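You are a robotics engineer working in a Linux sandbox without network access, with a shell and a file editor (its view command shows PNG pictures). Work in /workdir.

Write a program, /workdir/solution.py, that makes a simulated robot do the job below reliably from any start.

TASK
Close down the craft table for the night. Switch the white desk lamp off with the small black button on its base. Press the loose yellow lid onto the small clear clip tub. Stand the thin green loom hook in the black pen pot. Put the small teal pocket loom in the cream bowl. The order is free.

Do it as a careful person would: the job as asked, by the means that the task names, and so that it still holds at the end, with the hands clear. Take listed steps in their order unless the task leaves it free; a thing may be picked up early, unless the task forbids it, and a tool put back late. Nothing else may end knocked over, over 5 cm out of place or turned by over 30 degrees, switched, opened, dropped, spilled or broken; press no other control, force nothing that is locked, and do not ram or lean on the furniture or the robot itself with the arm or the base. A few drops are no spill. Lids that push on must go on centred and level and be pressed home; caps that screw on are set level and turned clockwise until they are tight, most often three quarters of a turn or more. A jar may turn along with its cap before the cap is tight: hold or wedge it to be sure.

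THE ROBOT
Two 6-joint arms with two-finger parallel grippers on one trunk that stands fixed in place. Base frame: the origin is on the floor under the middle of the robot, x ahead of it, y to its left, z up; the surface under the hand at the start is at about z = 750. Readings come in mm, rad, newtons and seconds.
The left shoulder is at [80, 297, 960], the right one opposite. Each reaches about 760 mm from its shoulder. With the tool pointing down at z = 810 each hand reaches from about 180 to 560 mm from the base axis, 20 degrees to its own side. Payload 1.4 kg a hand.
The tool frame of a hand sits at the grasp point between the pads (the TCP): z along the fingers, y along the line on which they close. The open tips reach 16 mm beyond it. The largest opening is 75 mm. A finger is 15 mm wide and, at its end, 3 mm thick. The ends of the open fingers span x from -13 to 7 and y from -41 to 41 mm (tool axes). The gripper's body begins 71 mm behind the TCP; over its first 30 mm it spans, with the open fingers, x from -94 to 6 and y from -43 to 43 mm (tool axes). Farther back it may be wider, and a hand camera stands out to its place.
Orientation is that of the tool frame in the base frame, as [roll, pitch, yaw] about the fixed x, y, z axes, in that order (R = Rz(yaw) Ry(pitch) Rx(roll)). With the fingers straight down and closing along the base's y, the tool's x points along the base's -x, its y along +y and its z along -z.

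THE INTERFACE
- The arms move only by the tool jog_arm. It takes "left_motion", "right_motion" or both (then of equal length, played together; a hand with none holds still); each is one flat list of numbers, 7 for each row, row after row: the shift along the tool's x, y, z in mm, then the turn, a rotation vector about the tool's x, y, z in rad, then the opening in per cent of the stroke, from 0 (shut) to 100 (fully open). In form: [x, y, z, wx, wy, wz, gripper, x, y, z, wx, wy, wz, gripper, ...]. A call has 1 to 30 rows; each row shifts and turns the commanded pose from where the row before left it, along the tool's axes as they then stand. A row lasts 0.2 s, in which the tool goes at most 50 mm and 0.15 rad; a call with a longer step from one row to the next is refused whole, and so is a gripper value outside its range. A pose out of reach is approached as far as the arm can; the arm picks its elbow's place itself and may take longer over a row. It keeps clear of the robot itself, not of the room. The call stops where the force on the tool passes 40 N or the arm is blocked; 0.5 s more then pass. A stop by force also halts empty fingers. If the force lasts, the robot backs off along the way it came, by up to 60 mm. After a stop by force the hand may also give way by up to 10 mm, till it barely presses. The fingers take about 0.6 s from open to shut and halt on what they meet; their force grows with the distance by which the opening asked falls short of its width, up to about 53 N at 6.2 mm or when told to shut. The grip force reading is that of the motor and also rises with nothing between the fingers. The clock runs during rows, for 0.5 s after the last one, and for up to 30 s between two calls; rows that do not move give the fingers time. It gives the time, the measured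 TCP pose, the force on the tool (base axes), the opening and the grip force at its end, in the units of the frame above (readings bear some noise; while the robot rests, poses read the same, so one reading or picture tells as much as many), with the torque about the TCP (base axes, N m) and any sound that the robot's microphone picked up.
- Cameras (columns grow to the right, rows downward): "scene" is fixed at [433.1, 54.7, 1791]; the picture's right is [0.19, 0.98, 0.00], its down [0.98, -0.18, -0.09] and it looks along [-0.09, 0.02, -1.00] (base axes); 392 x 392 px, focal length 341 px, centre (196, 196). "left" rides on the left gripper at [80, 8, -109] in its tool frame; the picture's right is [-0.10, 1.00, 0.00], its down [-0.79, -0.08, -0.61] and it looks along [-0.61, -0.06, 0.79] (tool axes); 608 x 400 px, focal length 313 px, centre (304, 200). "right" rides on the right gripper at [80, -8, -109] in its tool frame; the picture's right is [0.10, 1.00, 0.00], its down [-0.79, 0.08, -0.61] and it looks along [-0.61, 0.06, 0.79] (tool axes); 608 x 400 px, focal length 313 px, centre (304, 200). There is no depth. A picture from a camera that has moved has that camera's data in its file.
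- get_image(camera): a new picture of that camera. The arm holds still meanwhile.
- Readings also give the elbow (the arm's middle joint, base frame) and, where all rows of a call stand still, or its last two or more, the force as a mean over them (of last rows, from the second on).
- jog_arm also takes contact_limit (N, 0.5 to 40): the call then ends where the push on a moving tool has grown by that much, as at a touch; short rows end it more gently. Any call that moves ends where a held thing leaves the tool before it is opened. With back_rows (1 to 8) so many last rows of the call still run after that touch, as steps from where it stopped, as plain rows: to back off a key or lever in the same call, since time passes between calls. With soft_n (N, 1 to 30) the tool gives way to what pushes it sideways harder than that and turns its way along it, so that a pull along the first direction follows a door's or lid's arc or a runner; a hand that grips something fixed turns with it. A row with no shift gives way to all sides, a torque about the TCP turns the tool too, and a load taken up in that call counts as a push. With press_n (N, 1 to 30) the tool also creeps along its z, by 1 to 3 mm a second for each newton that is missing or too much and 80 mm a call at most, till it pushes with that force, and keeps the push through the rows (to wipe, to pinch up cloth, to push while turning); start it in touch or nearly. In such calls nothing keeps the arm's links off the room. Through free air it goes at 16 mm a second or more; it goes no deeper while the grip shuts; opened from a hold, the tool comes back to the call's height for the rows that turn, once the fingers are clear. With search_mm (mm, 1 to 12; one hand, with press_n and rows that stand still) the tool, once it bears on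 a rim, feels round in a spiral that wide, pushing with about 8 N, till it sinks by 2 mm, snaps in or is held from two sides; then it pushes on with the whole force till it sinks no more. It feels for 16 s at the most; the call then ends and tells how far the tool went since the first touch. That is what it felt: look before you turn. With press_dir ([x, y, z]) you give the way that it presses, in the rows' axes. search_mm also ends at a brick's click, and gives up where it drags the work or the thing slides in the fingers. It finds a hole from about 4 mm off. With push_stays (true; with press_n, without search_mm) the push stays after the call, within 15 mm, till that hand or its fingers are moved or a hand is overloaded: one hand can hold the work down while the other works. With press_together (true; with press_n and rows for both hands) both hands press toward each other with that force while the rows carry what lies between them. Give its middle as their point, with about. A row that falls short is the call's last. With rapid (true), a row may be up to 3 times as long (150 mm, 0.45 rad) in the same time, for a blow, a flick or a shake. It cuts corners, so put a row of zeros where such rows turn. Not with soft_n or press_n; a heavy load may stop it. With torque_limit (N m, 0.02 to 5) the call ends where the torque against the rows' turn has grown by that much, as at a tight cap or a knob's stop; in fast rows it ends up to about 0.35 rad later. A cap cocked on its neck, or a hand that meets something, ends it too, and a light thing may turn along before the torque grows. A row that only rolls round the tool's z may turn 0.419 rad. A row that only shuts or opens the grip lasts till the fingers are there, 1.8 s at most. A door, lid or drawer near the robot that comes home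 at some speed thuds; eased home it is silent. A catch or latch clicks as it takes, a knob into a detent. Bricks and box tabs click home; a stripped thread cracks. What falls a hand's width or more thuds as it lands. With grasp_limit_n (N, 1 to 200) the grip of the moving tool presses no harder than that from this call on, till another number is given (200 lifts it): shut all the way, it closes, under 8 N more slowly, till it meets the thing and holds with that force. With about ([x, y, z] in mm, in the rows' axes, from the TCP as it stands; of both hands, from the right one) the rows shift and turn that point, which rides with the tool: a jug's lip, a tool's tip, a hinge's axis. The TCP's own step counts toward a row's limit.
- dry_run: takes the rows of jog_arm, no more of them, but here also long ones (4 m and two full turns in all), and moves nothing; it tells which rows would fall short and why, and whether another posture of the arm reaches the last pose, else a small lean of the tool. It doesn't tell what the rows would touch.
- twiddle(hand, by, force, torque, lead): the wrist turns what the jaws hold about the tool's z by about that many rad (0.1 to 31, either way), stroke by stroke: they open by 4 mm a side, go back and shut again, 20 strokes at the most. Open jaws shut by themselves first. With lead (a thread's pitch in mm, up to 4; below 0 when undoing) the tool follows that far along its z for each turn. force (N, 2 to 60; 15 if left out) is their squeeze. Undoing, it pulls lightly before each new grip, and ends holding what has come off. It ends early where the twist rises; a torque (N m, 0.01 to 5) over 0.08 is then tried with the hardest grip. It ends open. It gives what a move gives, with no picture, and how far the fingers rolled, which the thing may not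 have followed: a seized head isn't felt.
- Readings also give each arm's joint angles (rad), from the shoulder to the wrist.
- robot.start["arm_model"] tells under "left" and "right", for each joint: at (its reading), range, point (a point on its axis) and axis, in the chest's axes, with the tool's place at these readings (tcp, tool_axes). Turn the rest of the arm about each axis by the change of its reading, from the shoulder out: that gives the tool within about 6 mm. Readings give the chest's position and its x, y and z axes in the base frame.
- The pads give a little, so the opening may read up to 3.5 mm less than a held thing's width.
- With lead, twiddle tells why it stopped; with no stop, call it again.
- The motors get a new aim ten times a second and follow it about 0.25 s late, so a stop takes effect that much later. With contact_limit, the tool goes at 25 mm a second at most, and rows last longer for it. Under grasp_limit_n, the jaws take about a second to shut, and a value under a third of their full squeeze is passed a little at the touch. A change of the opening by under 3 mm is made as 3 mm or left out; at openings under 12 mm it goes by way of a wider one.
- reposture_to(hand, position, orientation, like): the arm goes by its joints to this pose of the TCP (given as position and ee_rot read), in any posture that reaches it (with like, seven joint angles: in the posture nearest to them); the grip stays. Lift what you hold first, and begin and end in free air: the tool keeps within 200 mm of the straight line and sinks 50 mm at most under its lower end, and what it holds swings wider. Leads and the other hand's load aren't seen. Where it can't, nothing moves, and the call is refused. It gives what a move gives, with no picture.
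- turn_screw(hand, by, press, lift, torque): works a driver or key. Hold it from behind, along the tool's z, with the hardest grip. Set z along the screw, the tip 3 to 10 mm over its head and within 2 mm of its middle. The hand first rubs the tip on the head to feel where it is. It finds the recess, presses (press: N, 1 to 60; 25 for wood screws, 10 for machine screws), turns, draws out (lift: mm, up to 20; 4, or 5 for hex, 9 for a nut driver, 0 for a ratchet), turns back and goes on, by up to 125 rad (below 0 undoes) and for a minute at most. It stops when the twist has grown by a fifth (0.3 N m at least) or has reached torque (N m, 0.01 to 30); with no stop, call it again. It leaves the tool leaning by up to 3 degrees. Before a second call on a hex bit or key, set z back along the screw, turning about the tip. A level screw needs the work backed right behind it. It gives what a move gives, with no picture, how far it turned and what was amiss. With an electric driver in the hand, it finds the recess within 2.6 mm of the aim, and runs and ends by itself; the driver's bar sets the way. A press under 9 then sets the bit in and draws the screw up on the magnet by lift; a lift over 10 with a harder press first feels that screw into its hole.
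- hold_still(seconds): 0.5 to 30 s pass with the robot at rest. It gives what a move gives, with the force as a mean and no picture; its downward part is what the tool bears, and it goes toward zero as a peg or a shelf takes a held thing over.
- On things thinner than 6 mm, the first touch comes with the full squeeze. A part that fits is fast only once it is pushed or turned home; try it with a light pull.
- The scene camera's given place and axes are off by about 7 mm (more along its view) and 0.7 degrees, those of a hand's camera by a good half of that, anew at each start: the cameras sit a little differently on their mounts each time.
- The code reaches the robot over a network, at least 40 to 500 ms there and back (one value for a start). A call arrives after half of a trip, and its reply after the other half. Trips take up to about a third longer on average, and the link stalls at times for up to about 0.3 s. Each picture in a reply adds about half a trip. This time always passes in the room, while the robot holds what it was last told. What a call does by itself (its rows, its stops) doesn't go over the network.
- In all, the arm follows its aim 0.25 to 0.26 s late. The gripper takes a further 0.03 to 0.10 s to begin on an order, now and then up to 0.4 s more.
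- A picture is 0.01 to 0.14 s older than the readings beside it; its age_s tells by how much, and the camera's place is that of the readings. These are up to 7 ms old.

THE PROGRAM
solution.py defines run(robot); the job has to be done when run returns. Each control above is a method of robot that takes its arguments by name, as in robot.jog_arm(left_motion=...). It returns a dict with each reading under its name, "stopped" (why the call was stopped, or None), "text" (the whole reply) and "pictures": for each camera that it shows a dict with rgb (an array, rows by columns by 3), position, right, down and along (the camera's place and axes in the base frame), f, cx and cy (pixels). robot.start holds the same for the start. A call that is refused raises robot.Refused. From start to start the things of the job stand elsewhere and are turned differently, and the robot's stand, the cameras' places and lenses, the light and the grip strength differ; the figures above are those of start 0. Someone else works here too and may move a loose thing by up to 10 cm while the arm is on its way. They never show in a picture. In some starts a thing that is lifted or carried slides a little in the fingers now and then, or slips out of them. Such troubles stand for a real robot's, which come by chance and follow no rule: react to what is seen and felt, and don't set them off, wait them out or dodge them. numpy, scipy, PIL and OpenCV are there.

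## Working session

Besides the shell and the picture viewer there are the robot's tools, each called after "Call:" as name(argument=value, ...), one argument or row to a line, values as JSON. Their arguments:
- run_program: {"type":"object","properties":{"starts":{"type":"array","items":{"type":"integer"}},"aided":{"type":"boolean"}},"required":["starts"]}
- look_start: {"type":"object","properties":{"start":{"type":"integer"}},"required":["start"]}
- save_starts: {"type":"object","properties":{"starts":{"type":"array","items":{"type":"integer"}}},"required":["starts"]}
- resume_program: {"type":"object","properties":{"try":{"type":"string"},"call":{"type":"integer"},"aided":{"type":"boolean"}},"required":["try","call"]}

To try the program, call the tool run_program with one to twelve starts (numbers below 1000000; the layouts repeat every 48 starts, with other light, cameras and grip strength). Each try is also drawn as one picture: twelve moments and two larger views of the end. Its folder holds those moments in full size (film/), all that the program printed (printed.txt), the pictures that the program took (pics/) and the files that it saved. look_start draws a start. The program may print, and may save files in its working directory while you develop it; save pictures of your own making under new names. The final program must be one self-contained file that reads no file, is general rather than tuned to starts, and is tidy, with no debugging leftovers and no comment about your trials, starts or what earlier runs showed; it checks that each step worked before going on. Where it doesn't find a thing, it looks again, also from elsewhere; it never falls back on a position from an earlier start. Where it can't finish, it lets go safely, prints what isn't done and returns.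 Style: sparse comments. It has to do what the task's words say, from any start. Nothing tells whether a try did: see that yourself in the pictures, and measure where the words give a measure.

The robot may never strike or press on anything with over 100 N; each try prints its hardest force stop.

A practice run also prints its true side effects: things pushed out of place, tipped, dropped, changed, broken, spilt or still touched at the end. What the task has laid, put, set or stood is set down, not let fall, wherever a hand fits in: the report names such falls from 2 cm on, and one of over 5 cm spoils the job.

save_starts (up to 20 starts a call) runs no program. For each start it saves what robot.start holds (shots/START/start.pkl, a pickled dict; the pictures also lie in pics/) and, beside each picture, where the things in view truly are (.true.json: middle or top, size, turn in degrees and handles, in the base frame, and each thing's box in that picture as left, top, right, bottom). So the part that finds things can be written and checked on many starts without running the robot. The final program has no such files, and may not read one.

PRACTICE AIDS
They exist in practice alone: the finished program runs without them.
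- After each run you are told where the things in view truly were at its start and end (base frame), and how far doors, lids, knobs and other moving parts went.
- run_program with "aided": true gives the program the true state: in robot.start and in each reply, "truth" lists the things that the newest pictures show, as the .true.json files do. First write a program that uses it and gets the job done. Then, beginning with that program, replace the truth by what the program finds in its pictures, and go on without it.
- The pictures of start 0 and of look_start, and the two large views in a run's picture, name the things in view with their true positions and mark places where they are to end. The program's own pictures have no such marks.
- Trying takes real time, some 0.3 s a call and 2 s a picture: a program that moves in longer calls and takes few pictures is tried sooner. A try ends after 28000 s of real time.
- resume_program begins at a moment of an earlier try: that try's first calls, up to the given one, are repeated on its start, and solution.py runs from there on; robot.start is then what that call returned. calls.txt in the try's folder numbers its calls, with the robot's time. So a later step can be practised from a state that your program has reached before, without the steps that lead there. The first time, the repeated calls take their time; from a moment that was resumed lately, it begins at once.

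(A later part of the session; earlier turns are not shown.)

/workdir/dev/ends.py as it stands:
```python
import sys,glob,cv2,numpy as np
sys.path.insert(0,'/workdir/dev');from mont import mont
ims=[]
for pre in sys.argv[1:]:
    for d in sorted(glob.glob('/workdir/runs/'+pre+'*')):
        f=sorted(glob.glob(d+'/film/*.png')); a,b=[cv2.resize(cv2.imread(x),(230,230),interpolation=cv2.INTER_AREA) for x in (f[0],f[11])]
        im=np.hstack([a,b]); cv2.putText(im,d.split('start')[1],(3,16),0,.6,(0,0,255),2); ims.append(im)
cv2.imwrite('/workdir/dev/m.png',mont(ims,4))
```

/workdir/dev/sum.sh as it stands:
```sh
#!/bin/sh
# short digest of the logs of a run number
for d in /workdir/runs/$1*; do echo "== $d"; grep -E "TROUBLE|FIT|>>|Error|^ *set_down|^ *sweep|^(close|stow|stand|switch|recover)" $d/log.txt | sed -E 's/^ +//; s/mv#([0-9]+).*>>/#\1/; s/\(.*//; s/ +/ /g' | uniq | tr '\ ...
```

Call:
run_program(
  starts=[119,120,121,122,124,125,128,130,131,175],
)

```text
start 119: the program ran to its end; ended at 380 s after 210 calls; force stops 0; side effects: none; picture: runs/056_start119/film.png
truly, at the start (base frame, mm): desk lamp switch middle [720.0, 133.0, 772.0], slid to -0.0 (shut 0.0, open 2.0); clip tub middle [424.0, 226.0, 765.0], turned -39.0 degrees; spare loom hook middle [234.0, 318.0, 753.0], turned 15.0 degrees; pen pot top [276.0, 93.0, 754.0], turned -23.0 degrees; pocket loom middle [389.0, 112.0, 761.0], turned 146.0 degrees; sorting bowl top [350.0, -93.0, 757.0], turned -112.0 degrees; pencil middle [251.0, 73.0, 839.0], turned 39.0 degrees; pen middle [281.0, 65.0, 825.0], turned 97.0 degrees; pencil middle [301.0, 113.0, 839.0], turned -142.0 degrees; pen middle [302.0, 81.0, 825.0], turned 159.0 degrees; pen middle [273.0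, 121.0, 825.0], turned -87.0 degrees; marker pen middle [262.0, 101.0, 821.0], turned 84.0 degrees; pen pot middle [276.0, 93.0, 799.0], turned -23.0 degrees; sorting bowl middle [350.0, -93.0, 769.0], turned -112.0 degrees; lid middle [540.0, 200.0, 755.0], turned -90.0 degrees; desk lamp middle [714.0, 219.0, 978.0], turned -143.0 degrees
truly, at the end (base frame, mm): desk lamp switch middle [720.0, 133.0, 772.0], slid to -0.0 (shut 0.0, open 2.0); clip tub middle [420.0, 228.0, 765.0], turned -35.0 degrees; spare loom hook middle [289.0, 77.0, 814.0], turned 125.0 degrees; pen pot top [276.0, 93.0, 754.0], turned -23.0 degrees; pocket loom middle [351.0, -94.0, 776.0], turned -165.0 degrees; sorting bowl top [350.0, -93.0, 757.0], turned -112.0 degrees; pen middle [273.0, 121.0, 825.0], turned -87.0 degrees; pencil middle [301.0, 113.0, 839.0], turned -142.0 degrees; lid middle [420.0, 228.0, 778.0], turned -117.0 degrees; marker pen middle [253.0, 89.0, 821.0], turned 55.0 degrees; pen middle [302.0, 81.0, 825.0], turned 161.0 degrees; pencil middle [253.0, 71.0, 839.0], turned 54.0 degrees; pen pot middle [276.0, 93.0, 799.0], turned -23.0 degrees; kitchen scale middle [300.0, -600.0, 759.0], turned -90.0 degrees; pen middle [281.0, 65.0, 824.0], turned 97.0 degrees; sorting bowl middle [350.0, -93.0, 769.0], turned -112.0 degrees
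truly, parts that move: desk lamp switch slides from 0 (shut) to 2 (open) mm: -0 at the start, -0 to 1 on the way, -0 at the end
Setback: the loom has been moved.
All done.

start 120: the program ran to its end; ended at 401 s after 190 calls; force stops 0; side effects: none; picture: runs/056_start120/film.png
truly, at the start (base frame, mm): desk lamp switch middle [720.0, 183.0, 772.0], slid to -0.0 (shut 0.0, open 2.0); clip tub middle [401.0, 374.0, 765.0], turned 161.0 degrees; spare loom hook middle [219.0, 363.0, 753.0], turned -18.0 degrees; pen pot top [258.0, 157.0, 754.0], turned 54.0 degrees; pocket loom middle [430.0, 186.0, 761.0], turned -21.0 degrees; sorting bowl top [398.0, -115.0, 757.0], turned -76.0 degrees; pencil middle [271.0, 128.0, 839.0], turned 116.0 degrees; pencil middle [245.0, 186.0, 839.0], turned -65.0 degrees; pen middle [287.0, 155.0, 825.0], turned 174.0 degrees; pen middle [275.0, 179.0, 825.0], turned -124.0 degrees; marker pen middle [246.0, 145.0, 821.0], turned 160.0 degrees; pen middle [230.0, 161.0, 825.0], turned -10.0 degrees; pen pot middle [258.0, 157.0, 799.0], turned 54.0 degrees; sorting bowl middle [398.0, -115.0, 769.0], turned -76.0 degrees; lid middle [540.0, 250.0, 755.0], turned -90.0 degrees
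truly, at the end (base frame, mm): clip tub middle [400.0, 374.0, 765.0], turned 161.0 degrees; spare loom hook middle [277.0, 168.0, 815.0], turned -157.0 degrees; pen pot top [258.0, 157.0, 754.0], turned 54.0 degrees; pocket loom middle [398.0, -115.0, 776.0], turned -59.0 degrees; sorting bowl top [398.0, -116.0, 757.0], turned -75.0 degrees; pencil middle [245.0, 186.0, 839.0], turned -65.0 degrees; pen middle [275.0, 179.0, 825.0], turned -124.0 degrees; lid middle [400.0, 374.0, 778.0], turned -95.0 degrees; pen middle [230.0, 161.0, 825.0], turned -10.0 degrees; pen middle [287.0, 155.0, 825.0], turned 174.0 degrees; marker pen middle [246.0, 145.0, 821.0], turned 160.0 degrees; pencil middle [271.0, 128.0, 839.0], turned 116.0 degrees; pen pot middle [258.0, 157.0, 799.0], turned 54.0 degrees; kitchen scale middle [300.0, -550.0, 759.0], turned -90.0 degrees; kitchen scale tare button middle [214.0, -605.0, 769.0], slid to -0.0 (shut 0.0, open 2.0); loose blue loom band middle [465.0, -500.0, 751.0]
truly, parts that move: desk lamp switch slides from 0 (shut) to 2 (open) mm: -0 at the start, -0 to 1.1 on the way, -0 at the end; kitchen scale tare button slides from 0 (shut) to 2 (open) mm: -0 at the start, -0 to -0 on the way, -0 at the end
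All done.

start 121: the program ran to its end; ended at 373 s after 217 calls; force stops 0; side effects: none; picture: runs/056_start121/film.png
truly, at the start (base frame, mm): desk lamp switch middle [770.0, 133.0, 772.0], slid to -0.0 (shut 0.0, open 2.0); clip tub middle [362.0, 253.0, 765.0], turned 98.0 degrees; spare loom hook middle [418.0, 77.0, 753.0], turned 143.0 degrees; pen pot top [254.0, -6.0, 754.0], turned 178.0 degrees; pocket loom middle [508.0, 83.0, 761.0], turned 99.0 degrees; sorting bowl top [346.0, -171.0, 757.0], turned -5.0 degrees; pencil middle [237.0, -33.0, 839.0], turned 59.0 degrees; pen middle [267.0, -31.0, 825.0], turned 114.0 degrees; pencil middle [270.0, 21.0, 839.0], turned -120.0 degrees; pen middle [226.0, -4.0, 825.0], turned 0.0 degrees; marker pen middle [271.0, -9.0, 821.0], turned -75.0 degrees; pen middle [239.0, 19.0, 825.0], turned -62.0 degrees; pen pot middle [254.0, -6.0, 799.0], turned 178.0 degrees; C-clip middle [351.0, 245.0, 755.0], turned 164.0 degrees; C-clip middle [364.0, 240.0, 755.0], turned -21.0 degrees; C-clip middle [350.0, 258.0, 755.0], turned -88.0 degrees
truly, at the end (base frame, mm): desk lamp switch middle [770.0, 133.0, 772.0], slid to -0.0 (shut 0.0, open 2.0); spare loom hook middle [264.0, 4.0, 810.0], turned -164.0 degrees; pen pot top [254.0, -6.0, 754.0], turned 178.0 degrees; pocket loom middle [346.0, -172.0, 776.0], turned 150.0 degrees; sorting bowl top [346.0, -171.0, 757.0], turned -5.0 degrees; lid middle [358.0, 253.0, 778.0], turned -93.0 degrees; sorting bowl middle [346.0, -171.0, 769.0], turned -5.0 degrees; kitchen scale middle [350.0, -600.0, 759.0], turned -90.0 degrees; pencil middle [237.0, -33.0, 839.0], turned 59.0 degrees; pen middle [267.0, -31.0, 825.0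], turned 114.0 degrees; kitchen scale tare button middle [264.0, -655.0, 769.0], slid to -0.0 (shut 0.0, open 2.0); pencil middle [270.0, 21.0, 839.0], turned -120.0 degrees; pen middle [239.0, 19.0, 825.0], turned -62.0 degrees; marker pen middle [271.0, -9.0, 821.0], turned -75.0 degrees; pen middle [226.0, -4.0, 825.0], turned 0.0 degrees; pen pot middle [254.0, -6.0, 799.0], turned 178.0 degrees
truly, parts that move: desk lamp switch slides from 0 (shut) to 2 (open) mm: -0 at the start, -0 to 0.8 on the way, -0 at the end; band drawer slides from 0 (shut) to 280 (open) mm: 0 at the start, 0 to 0 on the way, 0 at the end; kitchen scale tare button slides from 0 (shut) to 2 (open) mm: -0 at the start, -0 to -0 on the way, -0 at the end
Setback: a move was cut short.
All done.

start 122: the program ran to its end; ended at 326 s after 159 calls; force stops 0; side effects: none; picture: runs/056_start122/film.png
truly, at the start (base frame, mm): desk lamp switch middle [720.0, 133.0, 772.0], slid to -0.0 (shut 0.0, open 2.0); clip tub middle [372.0, 270.0, 765.0], turned 80.0 degrees; spare loom hook middle [325.0, 154.0, 753.0], turned 117.0 degrees; pen pot top [217.0, 80.0, 754.0], turned 172.0 degrees; pocket loom middle [444.0, 132.0, 761.0], turned 67.0 degrees; sorting bowl top [232.0, -95.0, 757.0], turned 131.0 degrees; pencil middle [198.0, 55.0, 839.0], turned 53.0 degrees; pen middle [227.0, 54.0, 825.0], turned 108.0 degrees; marker pen middle [233.0, 76.0, 821.0], turned -81.0 degrees; pencil middle [236.0, 105.0, 839.0], turned -126.0 degrees; pen middle [189.0, 85.0, 825.0], turned -6.0 degrees; pen middle [205.0, 106.0, 825.0], turned -68.0 degrees; sorting bowl middle [232.0, -95.0, 769.0], turned 131.0 degrees; pen pot middle [217.0, 80.0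, 799.0], turned 172.0 degrees; lid middle [540.0, 200.0, 755.0], turned -90.0 degrees
truly, at the end (base frame, mm): clip tub middle [374.0, 269.0, 765.0], turned 81.0 degrees; spare loom hook middle [208.0, 82.0, 808.0], turned -43.0 degrees; pen pot top [217.0, 80.0, 754.0], turned 172.0 degrees; pocket loom middle [232.0, -96.0, 776.0], turned 135.0 degrees; sorting bowl top [232.0, -95.0, 757.0], turned 131.0 degrees; lid middle [374.0, 269.0, 778.0], turned -120.0 degrees; pencil middle [236.0, 105.0, 839.0], turned -126.0 degrees; pen middle [205.0, 106.0, 825.0], turned -68.0 degrees; pen middle [189.0, 85.0, 825.0], turned -6.0 degrees; kitchen scale middle [300.0, -600.0, 759.0], turned -90.0 degrees; marker pen middle [233.0, 76.0, 821.0], turned -84.0 degrees; sorting bowl middle [232.0, -95.0, 769.0], turned 131.0 degrees; pencil middle [197.0, 55.0, 839.0], turned 53.0 degrees; pen pot middle [217.0, 80.0, 799.0], turned 172.0 degrees; pen middle [227.0, 53.0, 825.0], turned 108.0 degrees; loom hook middle [538.0, -392.0, 753.0], turned 48.0 degrees
truly, parts that move: desk lamp switch slides from 0 (shut) to 2 (open) mm: -0 at the start, -0 to 1.1 on the way, -0 at the end
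All done.

start 124: the program ran to its end; ended at 403 s after 199 calls; force stops 0; side effects: none; picture: runs/056_start124/film.png
truly, at the start (base frame, mm): desk lamp switch middle [720.0, 133.0, 772.0], slid to -0.0 (shut 0.0, open 2.0); clip tub middle [466.0, 347.0, 765.0], turned 103.0 degrees; spare loom hook middle [244.0, 260.0, 753.0], turned 66.0 degrees; pen pot top [219.0, -40.0, 754.0], turned 53.0 degrees; pocket loom middle [384.0, 106.0, 761.0], turned -39.0 degrees; sorting bowl top [411.0, -117.0, 757.0], turned -68.0 degrees; pencil middle [232.0, -69.0, 839.0], turned 115.0 degrees; pen middle [248.0, -42.0, 825.0], turned 173.0 degrees; pencil middle [206.0, -11.0, 839.0], turned -66.0 degrees; pen middle [237.0, -18.0, 825.0], turned -125.0 degrees; marker pen middle [207.0, -52.0, 821.0], turned 160.0 degrees; pen pot middle [219.0, -40.0, 799.0], turned 53.0 degrees; sorting bowl middle [411.0, -117.0, 769.0], turned -68.0 degrees; lid middle [540.0, 200.0, 755.0], turned -90.0 degrees
truly, at the end (base frame, mm): spare loom hook middle [239.0, -30.0, 815.0], turned -167.0 degrees; pen pot top [219.0, -40.0, 754.0], turned 53.0 degrees; pocket loom middle [411.0, -118.0, 776.0], turned -59.0 degrees; sorting bowl top [411.0, -118.0, 757.0], turned -68.0 degrees; lid middle [463.0, 347.0, 778.0], turned -87.0 degrees; pencil middle [232.0, -69.0, 839.0], turned 115.0 degrees; kitchen scale middle [300.0, -600.0, 759.0], turned -90.0 degrees; pen middle [248.0, -42.0, 825.0], turned 173.0 degrees; marker pen middle [207.0, -52.0, 821.0], turned 160.0 degrees; loom hook middle [538.0, -392.0, 753.0], turned 48.0 degrees; sorting bowl middle [411.0, -118.0, 769.0], turned -68.0 degrees; pen middle [191.0, -36.0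, 825.0], turned -11.0 degrees; kitchen scale tare button middle [214.0, -655.0, 769.0], slid to -0.0 (shut 0.0, open 2.0); pen pot middle [219.0, -40.0, 799.0], turned 53.0 degrees; pen middle [236.0, -18.0, 825.0], turned -123.0 degrees; pencil middle [206.0, -11.0, 839.0], turned -66.0 degrees
truly, parts that move: desk lamp switch slides from 0 (shut) to 2 (open) mm: -0 at the start, -0 to 0.7 on the way, -0 at the end; kitchen scale tare button slides from 0 (shut) to 2 (open) mm: -0 at the start, -0 to -0 on the way, -0 at the end
All done.

start 125: the program ran to its end; ended at 361 s after 195 calls; force stops 0; side effects: none; picture: runs/056_start125/film.png
truly, at the start (base frame, mm): desk lamp switch middle [770.0, 133.0, 772.0], slid to -0.0 (shut 0.0, open 2.0); clip tub middle [483.0, 356.0, 765.0], turned -109.0 degrees; spare loom hook middle [315.0, 185.0, 753.0], turned 143.0 degrees; pen pot top [279.0, -36.0, 754.0], turned 135.0 degrees; pocket loom middle [431.0, 129.0, 761.0], turned -112.0 degrees; sorting bowl top [390.0, -200.0, 757.0], turned -35.0 degrees; pencil middle [248.0, -45.0, 839.0], turned 16.0 degrees; pencil middle [310.0, -27.0, 839.0], turned -163.0 degrees; pen middle [271.0, -63.0, 825.0], turned 71.0 degrees; pen middle [260.0, -16.0, 825.0], turned -43.0 degrees; pen middle [285.0, -8.0, 825.0], turned -105.0 degrees; marker pen middle [289.0, -49.0, 821.0], turned -118.0 degrees; pen pot middle [279.0, -36.0, 799.0], turned 135.0 degrees; sorting bowl middle [390.0, -200.0, 769.0], turned -35.0 degrees; lid middle [590.0, 200.0, 755.0], turned -90.0 degrees; band drawer middle [392.0, 30.0, 651.0], slid to 0.0 (shut 0.0, open 280.0)
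truly, at the end (base frame, mm): desk lamp switch middle [770.0, 133.0, 772.0], slid to -0.0 (shut 0.0, open 2.0); spare loom hook middle [297.0, -35.0, 813.0], turned 168.0 degrees; pen pot top [279.0, -36.0, 754.0], turned 135.0 degrees; pocket loom middle [391.0, -200.0, 775.0], turned -165.0 degrees; sorting bowl top [390.0, -200.0, 757.0], turned -35.0 degrees; sorting bowl middle [390.0, -200.0, 769.0], turned -35.0 degrees; lid middle [479.0, 355.0, 778.0], turned -78.0 degrees; pen middle [271.0, -63.0, 825.0], turned 71.0 degrees; kitchen scale middle [350.0, -600.0, 759.0], turned -90.0 degrees; pencil middle [248.0, -45.0, 839.0], turned 16.0 degrees; marker pen middle [289.0, -49.0, 821.0], turned -118.0 degrees; kitchen scale tare button middle [264.0, -655.0, 769.0], slid to -0.0 (shut 0.0, open 2.0); pencil middle [310.0, -27.0, 839.0], turned -163.0 degrees; pen middle [260.0, -16.0, 825.0], turned -43.0 degrees; pen pot middle [279.0, -36.0, 799.0], turned 135.0 degrees; pen middle [285.0, -8.0, 825.0], turned -105.0 degrees
truly, parts that move: desk lamp switch slides from 0 (shut) to 2 (open) mm: -0 at the start, -0 to 1.6 on the way, -0 at the end; band drawer slides from 0 (shut) to 280 (open) mm: 0 at the start, 0 to 0 on the way, 0 at the end; kitchen scale tare button slides from 0 (shut) to 2 (open) mm: -0 at the start, -0 to -0 on the way, -0 at the end
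All done.

start 128: the program ran to its end; ended at 367 s after 187 calls; force stops 0; side effects: none; picture: runs/056_start128/film.png
truly, at the start (base frame, mm): desk lamp switch middle [720.0, 134.0, 772.0], slid to -0.0 (shut 0.0, open 2.0); clip tub middle [406.0, 270.0, 765.0], turned -104.0 degrees; spare loom hook middle [328.0, 185.0, 753.0], turned -159.0 degrees; pen pot top [229.0, 57.0, 754.0], turned -10.0 degrees; pocket loom middle [483.0, 131.0, 761.0], turned 0.0 degrees; sorting bowl top [244.0, -114.0, 757.0], turned -114.0 degrees; pencil middle [209.0, 32.0, 839.0], turned 52.0 degrees; pen middle [240.0, 30.0, 825.0], turned 110.0 degrees; pen middle [256.0, 51.0, 825.0], turned 172.0 degrees; pencil middle [250.0, 82.0, 839.0], turned -129.0 degrees; marker pen middle [213.0, 62.0, 821.0], turned 96.0 degrees; pen middle [220.0, 84.0, 825.0], turned -74.0 degrees; pen pot middle [229.0, 57.0, 799.0], turned -10.0 degrees; sorting bowl middle [244.0, -114.0, 769.0], turned -114.0 degrees; lid middle [540.0, 200.0, 755.0], turned -90.0 degrees
truly, at the end (base frame, mm): spare loom hook middle [237.0, 53.0, 809.0], turned 130.0 degrees; pen pot top [229.0, 57.0, 754.0], turned -10.0 degrees; pocket loom middle [244.0, -115.0, 776.0], turned -60.0 degrees; sorting bowl top [244.0, -114.0, 757.0], turned -114.0 degrees; lid middle [406.0, 270.0, 778.0], turned -104.0 degrees; pencil middle [250.0, 82.0, 839.0], turned -129.0 degrees; pen middle [220.0, 84.0, 825.0], turned -74.0 degrees; kitchen scale middle [300.0, -600.0, 759.0], turned -90.0 degrees; sorting bowl middle [244.0, -114.0, 769.0], turned -114.0 degrees; marker pen middle [213.0, 62.0, 821.0], turned 93.0 degrees; pen middle [257.0, 51.0, 825.0], turned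 174.0 degrees; pencil middle [209.0, 32.0, 839.0], turned 52.0 degrees; pen pot middle [229.0, 57.0, 799.0], turned -10.0 degrees; kitchen scale tare button middle [214.0, -655.0, 769.0], slid to -0.0 (shut 0.0, open 2.0); loom hook middle [538.0, -392.0, 753.0], turned 48.0 degrees; pen middle [240.0, 30.0, 825.0], turned 110.0 degrees
truly, parts that move: desk lamp switch slides from 0 (shut) to 2 (open) mm: -0 at the start, -0 to 0.6 on the way, -0 at the end; kitchen scale tare button slides from 0 (shut) to 2 (open) mm: -0 at the start, -0 to -0 on the way, -0 at the end
All done.

start 130: the program ran to its end; ended at 430 s after 217 calls; force stops 0; side effects: none; picture: runs/056_start130/film.png
truly, at the start (base frame, mm): desk lamp switch middle [720.0, 134.0, 772.0], slid to -0.0 (shut 0.0, open 2.0); clip tub middle [444.0, 248.0, 765.0], turned 30.0 degrees; spare loom hook middle [334.0, 274.0, 753.0], turned 98.0 degrees; pen pot top [306.0, 119.0, 754.0], turned -75.0 degrees; pocket loom middle [429.0, -39.0, 761.0], turned 113.0 degrees; sorting bowl top [306.0, -160.0, 757.0], turned -20.0 degrees; pencil middle [275.0, 127.0, 839.0], turned -13.0 degrees; pencil middle [337.0, 111.0, 839.0], turned 166.0 degrees; pen middle [327.0, 138.0, 825.0], turned -139.0 degrees; marker pen middle [304.0, 136.0, 821.0], turned 32.0 degrees; pen middle [287.0, 98.0, 825.0], turned 45.0 degrees; pen middle [312.0, 92.0, 825.0], turned 107.0 degrees; pen pot middle [306.0, 119.0, 799.0], turned -75.0 degrees; sorting bowl middle [306.0, -160.0, 769.0], turned -20.0 degrees; lid middle [540.0, 200.0, 755.0], turned -90.0 degrees
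truly, at the end (base frame, mm): desk lamp switch middle [720.0, 134.0, 772.0], slid to -0.0 (shut 0.0, open 2.0); clip tub middle [443.0, 251.0, 765.0], turned 32.0 degrees; spare loom hook middle [301.0, 97.0, 815.0], turned 68.0 degrees; pen pot top [306.0, 119.0, 754.0], turned -75.0 degrees; pocket loom middle [305.0, -161.0, 775.0], turned 31.0 degrees; sorting bowl top [306.0, -160.0, 757.0], turned -20.0 degrees; pencil middle [275.0, 127.0, 839.0], turned -13.0 degrees; pen middle [327.0, 138.0, 825.0], turned -139.0 degrees; marker pen middle [304.0, 136.0, 821.0], turned 32.0 degrees; sorting bowl middle [306.0, -160.0, 769.0], turned -20.0 degrees; pencil middle [337.0, 111.0, 839.0], turned 166.0 degrees; lid middle [443.0, 251.0, 778.0], turned -122.0 degrees; pen middle [287.0, 98.0, 825.0], turned 45.0 degrees; pen pot middle [306.0, 119.0, 799.0], turned -75.0 degrees; pen middle [313.0, 92.0, 825.0], turned 108.0 degrees; kitchen scale middle [300.0, -600.0, 759.0], turned -90.0 degrees
truly, parts that move: desk lamp switch slides from 0 (shut) to 2 (open) mm: -0 at the start, -0 to 0.7 on the way, -0 at the end
All done.

start 131: the program ran to its end; ended at 530 s after 247 calls; force stops 0; side effects: none; picture: runs/056_start131/film.png
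truly, at the start (base frame, mm): clip tub middle [618.0, 130.0, 765.0], turned -57.0 degrees; spare loom hook middle [475.0, 267.0, 753.0], turned -125.0 degrees; pen pot top [415.0, 26.0, 754.0], turned -110.0 degrees; pocket loom middle [532.0, -46.0, 761.0], turned -97.0 degrees; sorting bowl top [281.0, -66.0, 757.0], turned 179.0 degrees; pencil middle [394.0, 50.0, 839.0], turned -48.0 degrees; loom hook middle [245.0, -445.0, 753.0], turned 3.0 degrees; blue band on the pegs middle [357.0, -485.0, 767.0]; pen middle [387.0, 20.0, 825.0], turned 10.0 degrees; unfinished fishtail bracelet middle [327.0, -498.0, 754.0]; pink band woven into the fishtail middle [356.0, -486.0, 761.0]; marker pen middle [423.0, 41.0, 821.0], turned -3.0 degrees; pen middle [405.0, 0.0, 825.0], turned 72.0 degrees; pencil middle [436.0, 2.0, 839.0], turned 131.0 degrees; pen middle [443.0, 30.0, 825.0], turned -174.0 degrees; pen pot middle [415.0, 26.0, 799.0], turned -110.0 degrees
truly, at the end (base frame, mm): desk lamp switch middle [745.0, -203.0, 772.0], slid to -0.0 (shut 0.0, open 2.0); clip tub middle [618.0, 131.0, 765.0], turned -59.0 degrees; spare loom hook middle [423.0, 27.0, 816.0], turned -157.0 degrees; pen pot top [415.0, 26.0, 754.0], turned -110.0 degrees; pocket loom middle [283.0, -64.0, 776.0], turned -119.0 degrees; sorting bowl top [283.0, -65.0, 757.0], turned 180.0 degrees; loom hook middle [245.0, -445.0, 753.0], turned 3.0 degrees; blue band on the pegs middle [357.0, -485.0, 767.0]; unfinished fishtail bracelet middle [327.0, -498.0, 754.0]; peg loom middle [444.0, -419.0, 761.0], turned 36.0 degrees; loose pink loom band middle [163.0, -554.0, 751.0]; blue and white loom bracelet middle [454.0, -527.0, 757.0]; flame loom bracelet middle [491.0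, -468.0, 756.0]; pastel loom bracelet middle [431.0, -573.0, 760.0]; harlequin loom bracelet middle [474.0, -536.0, 762.0]; rainbow loom bracelet middle [495.0, -495.0, 753.0]
truly, parts that move: desk lamp switch slides from 0 (shut) to 2 (open) mm: -0 at the start, -0 to 0.3 on the way, -0 at the end; band drawer slides from 0 (shut) to 280 (open) mm: 0 at the start, 0 to 0 on the way, 0 at the end
All done.

start 175: the program ran to its end; ended at 452 s after 235 calls; force stops 0; side effects: none; picture: runs/056_start175/film.png
truly, at the start (base frame, mm): desk lamp switch middle [768.0, 392.0, 772.0], slid to -0.0 (shut 0.0, open 2.0); clip tub middle [382.0, 325.0, 765.0], turned 39.0 degrees; spare loom hook middle [401.0, 94.0, 753.0], turned 78.0 degrees; pen pot top [479.0, -21.0, 754.0], turned -142.0 degrees; pocket loom middle [623.0, 155.0, 761.0], turned 101.0 degrees; sorting bowl top [610.0, -134.0, 757.0], turned -49.0 degrees; C-clip middle [370.0, 330.0, 755.0], turned 105.0 degrees; pen middle [457.0, -38.0, 825.0], turned 40.0 degrees; pen middle [452.0, -11.0, 825.0], turned -22.0 degrees; C-clip middle [380.0, 338.0, 755.0], turned -147.0 degrees; C-clip middle [395.0, 320.0, 755.0], turned -131.0 degrees; C-clip middle [393.0, 333.0, 755.0], turned -11.0 degrees; pencil middle [484.0, -53.0, 839.0], turned 99.0 degrees; pencil middle [474.0, 10.0, 839.0], turned -80.0 degrees; marker pen middle [494.0, -12.0, 821.0], turned -35.0 degrees; pen middle [505.0, -32.0, 825.0], turned 154.0 degrees
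truly, at the end (base frame, mm): spare loom hook middle [482.0, -26.0, 806.0], turned -175.0 degrees; pen pot top [479.0, -21.0, 754.0], turned -142.0 degrees; pocket loom middle [615.0, -133.0, 776.0], turned -164.0 degrees; sorting bowl top [611.0, -134.0, 757.0], turned -48.0 degrees; lid middle [385.0, 325.0, 778.0], turned -46.0 degrees; pencil middle [484.0, -53.0, 839.0], turned 99.0 degrees; pen middle [457.0, -38.0, 825.0], turned 40.0 degrees; pen middle [452.0, -11.0, 825.0], turned -22.0 degrees; pencil middle [474.0, 10.0, 839.0], turned -80.0 degrees; pen middle [505.0, -32.0, 825.0], turned 154.0 degrees
truly, parts that move: desk lamp switch slides from 0 (shut) to 2 (open) mm: -0 at the start, -0 to 1.2 on the way, -0 at the end; band drawer slides from 0 (shut) to 280 (open) mm: 0 at the start, 0 to 0 on the way, 0 at the end
All done.
```

```bash
cd /workdir; sh dev/sum.sh 056 420 | grep -v '^$'; grep -B16 -A6 "TROUBLE a move was cut" runs/056_start121/log.txt | head -34 | cut -c1-330; python dev/ends.py 056
```

```text
== /workdir/runs/056_start119
sweep;switch_off;#52 None ['heard: click'];close_tub;#90 None ['heard: snap'];stow_loom;TROUBLE the loom has been moved;recover;stow_loom;stand_hook;set_down;
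== /workdir/runs/056_start120
sweep;switch_off;#54 None ['heard: click'];close_tub;#92 None ['heard: snap'];stow_loom;stand_hook;set_down;
== /workdir/runs/056_start121
sweep;switch_off;#54 None ['heard: click'];close_tub;#113 None ["left hand out of reach, approached as far as the arm can: row 1 ;#115 None ["left hand out of reach, approached as far as the arm can: row 1 ;TROUBLE a move was cut short;recover;stow_loom;stand_hook;set_down;
== /workdir/runs/056_start122
sweep;switch_off;#46 None ['heard: click'];close_tub;#85 None ['heard: snap'];stow_loom;stand_hook;
== /workdir/runs/056_start124
sweep;TROUBLE-RETAKE;sweep;switch_off;#57 None ['heard: click'];close_tub;#102 None ['heard: snap'];stow_loom;stand_hook;set_down;
== /workdir/runs/056_start125
sweep;switch_off;#54 None ['heard: click'];close_tub;#102 None ['heard: snap'];stow_loom;stand_hook;set_down;
== /workdir/runs/056_start128
sweep;switch_off;#47 None ['heard: click'];close_tub;#93 None ['heard: snap'];stow_loom;stand_hook;set_down;
== /workdir/runs/056_start130
sweep;TROUBLE-RETAKE;sweep;switch_off;#52 None ['heard: click'];close_tub;#116 None ['heard: snap'];stow_loom;stand_hook;set_down;
== /workdir/runs/056_start131
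sweep;TROUBLE-RETAKE;sweep;switch_off;#47 None ['heard: click'];close_tub;TROUBLE-RETAKE;set_down;#139 None ['heard: snap'];stow_loom;stand_hook;set_down;
== /workdir/runs/056_start175
sweep;switch_off;#61 None ['heard: click'];close_tub;#102 None ['heard: snap'];stow_loom;set_down;stand_hook;set_down;
   => 8.42 16.4s
  press(left, [ 7.49  0.44 14.79], [5, 9, 14], snap, 761.30) #107
   mv#108 l t187 [364.7 250.6 794.2] F [-2.5 -0.6  7. ] o64.6 g23 lag [ 2 13 18 50  5  1]
   mv#109 l t188 [363.2 250.1 793. ] F [2.4 0.  7.7] o64.6 g22 lag [-2 25 28 88  5  2]
   mv#110 l t189 [358.7 250.5 789.3] F [2.8 0.  8.9] o64.6 g23 lag [ -2  37  39 129   9   3]
   mv#111 l t190 [362.6 250.2 792.5] F [-3.   0.2 -0.8] o64.6 g23 lag [ 0 -8 -2  5  3  3]
   => False 4.6s
  press(left, [ 7.49  0.44 14.79], [14, 19, 24, 29], snap, 761.30) #111
   mv#112 l t191 [357.1 250.8 789.5] F [ 0.9  0.9 11.3] o64.6 g22 lag [ -2  41  37 116   9   3]
   mv#113 l t192 [355.7 250.9 788. ] F [-0.7 -0.2 10.5] o64.6 g23 lag [0 0 0 0 0 0] >> None ["left hand out of reach, approached as far as the arm can: row 1 (row 1: the arm would meet the robot's body; short by 12.0 mm and 0.035 rad)", 'heard: snap']
   => True 2.2s
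  => True 25.9s
 let_go(left, Hold(lid [-2.  -0.1 16.5] tilt 34)) #113
  set_grip(left, 78) #113
   mv#114 l t193 [321.3 256.5 768.4] F [-0.2  0.7  3.2] o74.6 g0 lag [  0 -28 -30 -74  -4   1]
  mv#115 l t193 [321.3 256.5 768.4] F [0.5 0.4 2.6] o74.6 g0 lag [0 0 0 0 0 0] >> None ["left hand out of reach, approached as far as the arm can: row 1 (row 1: the arm would meet the robot's body; short by 34.0 mm and 0.122 rad)"]
  TROUBLE a move was cut short
 TROUBLE a move was cut short
recover() #115
 draw_back() #115
  set_grip(left, 84.60) #115
   mv#116 l t194 [321.3 256.5 768.4] F [0.8 0.2 2.7] o74.6 g0 lag [0 0 0 0 0 0]
  mv#117 l t196 [300.  260.3 810.8] F [ 2.7 -1.2 -3.8] o74.6 g0 lag [ -1 -39 -13 -55  -4  -6]
tub_is_closed() #117
```

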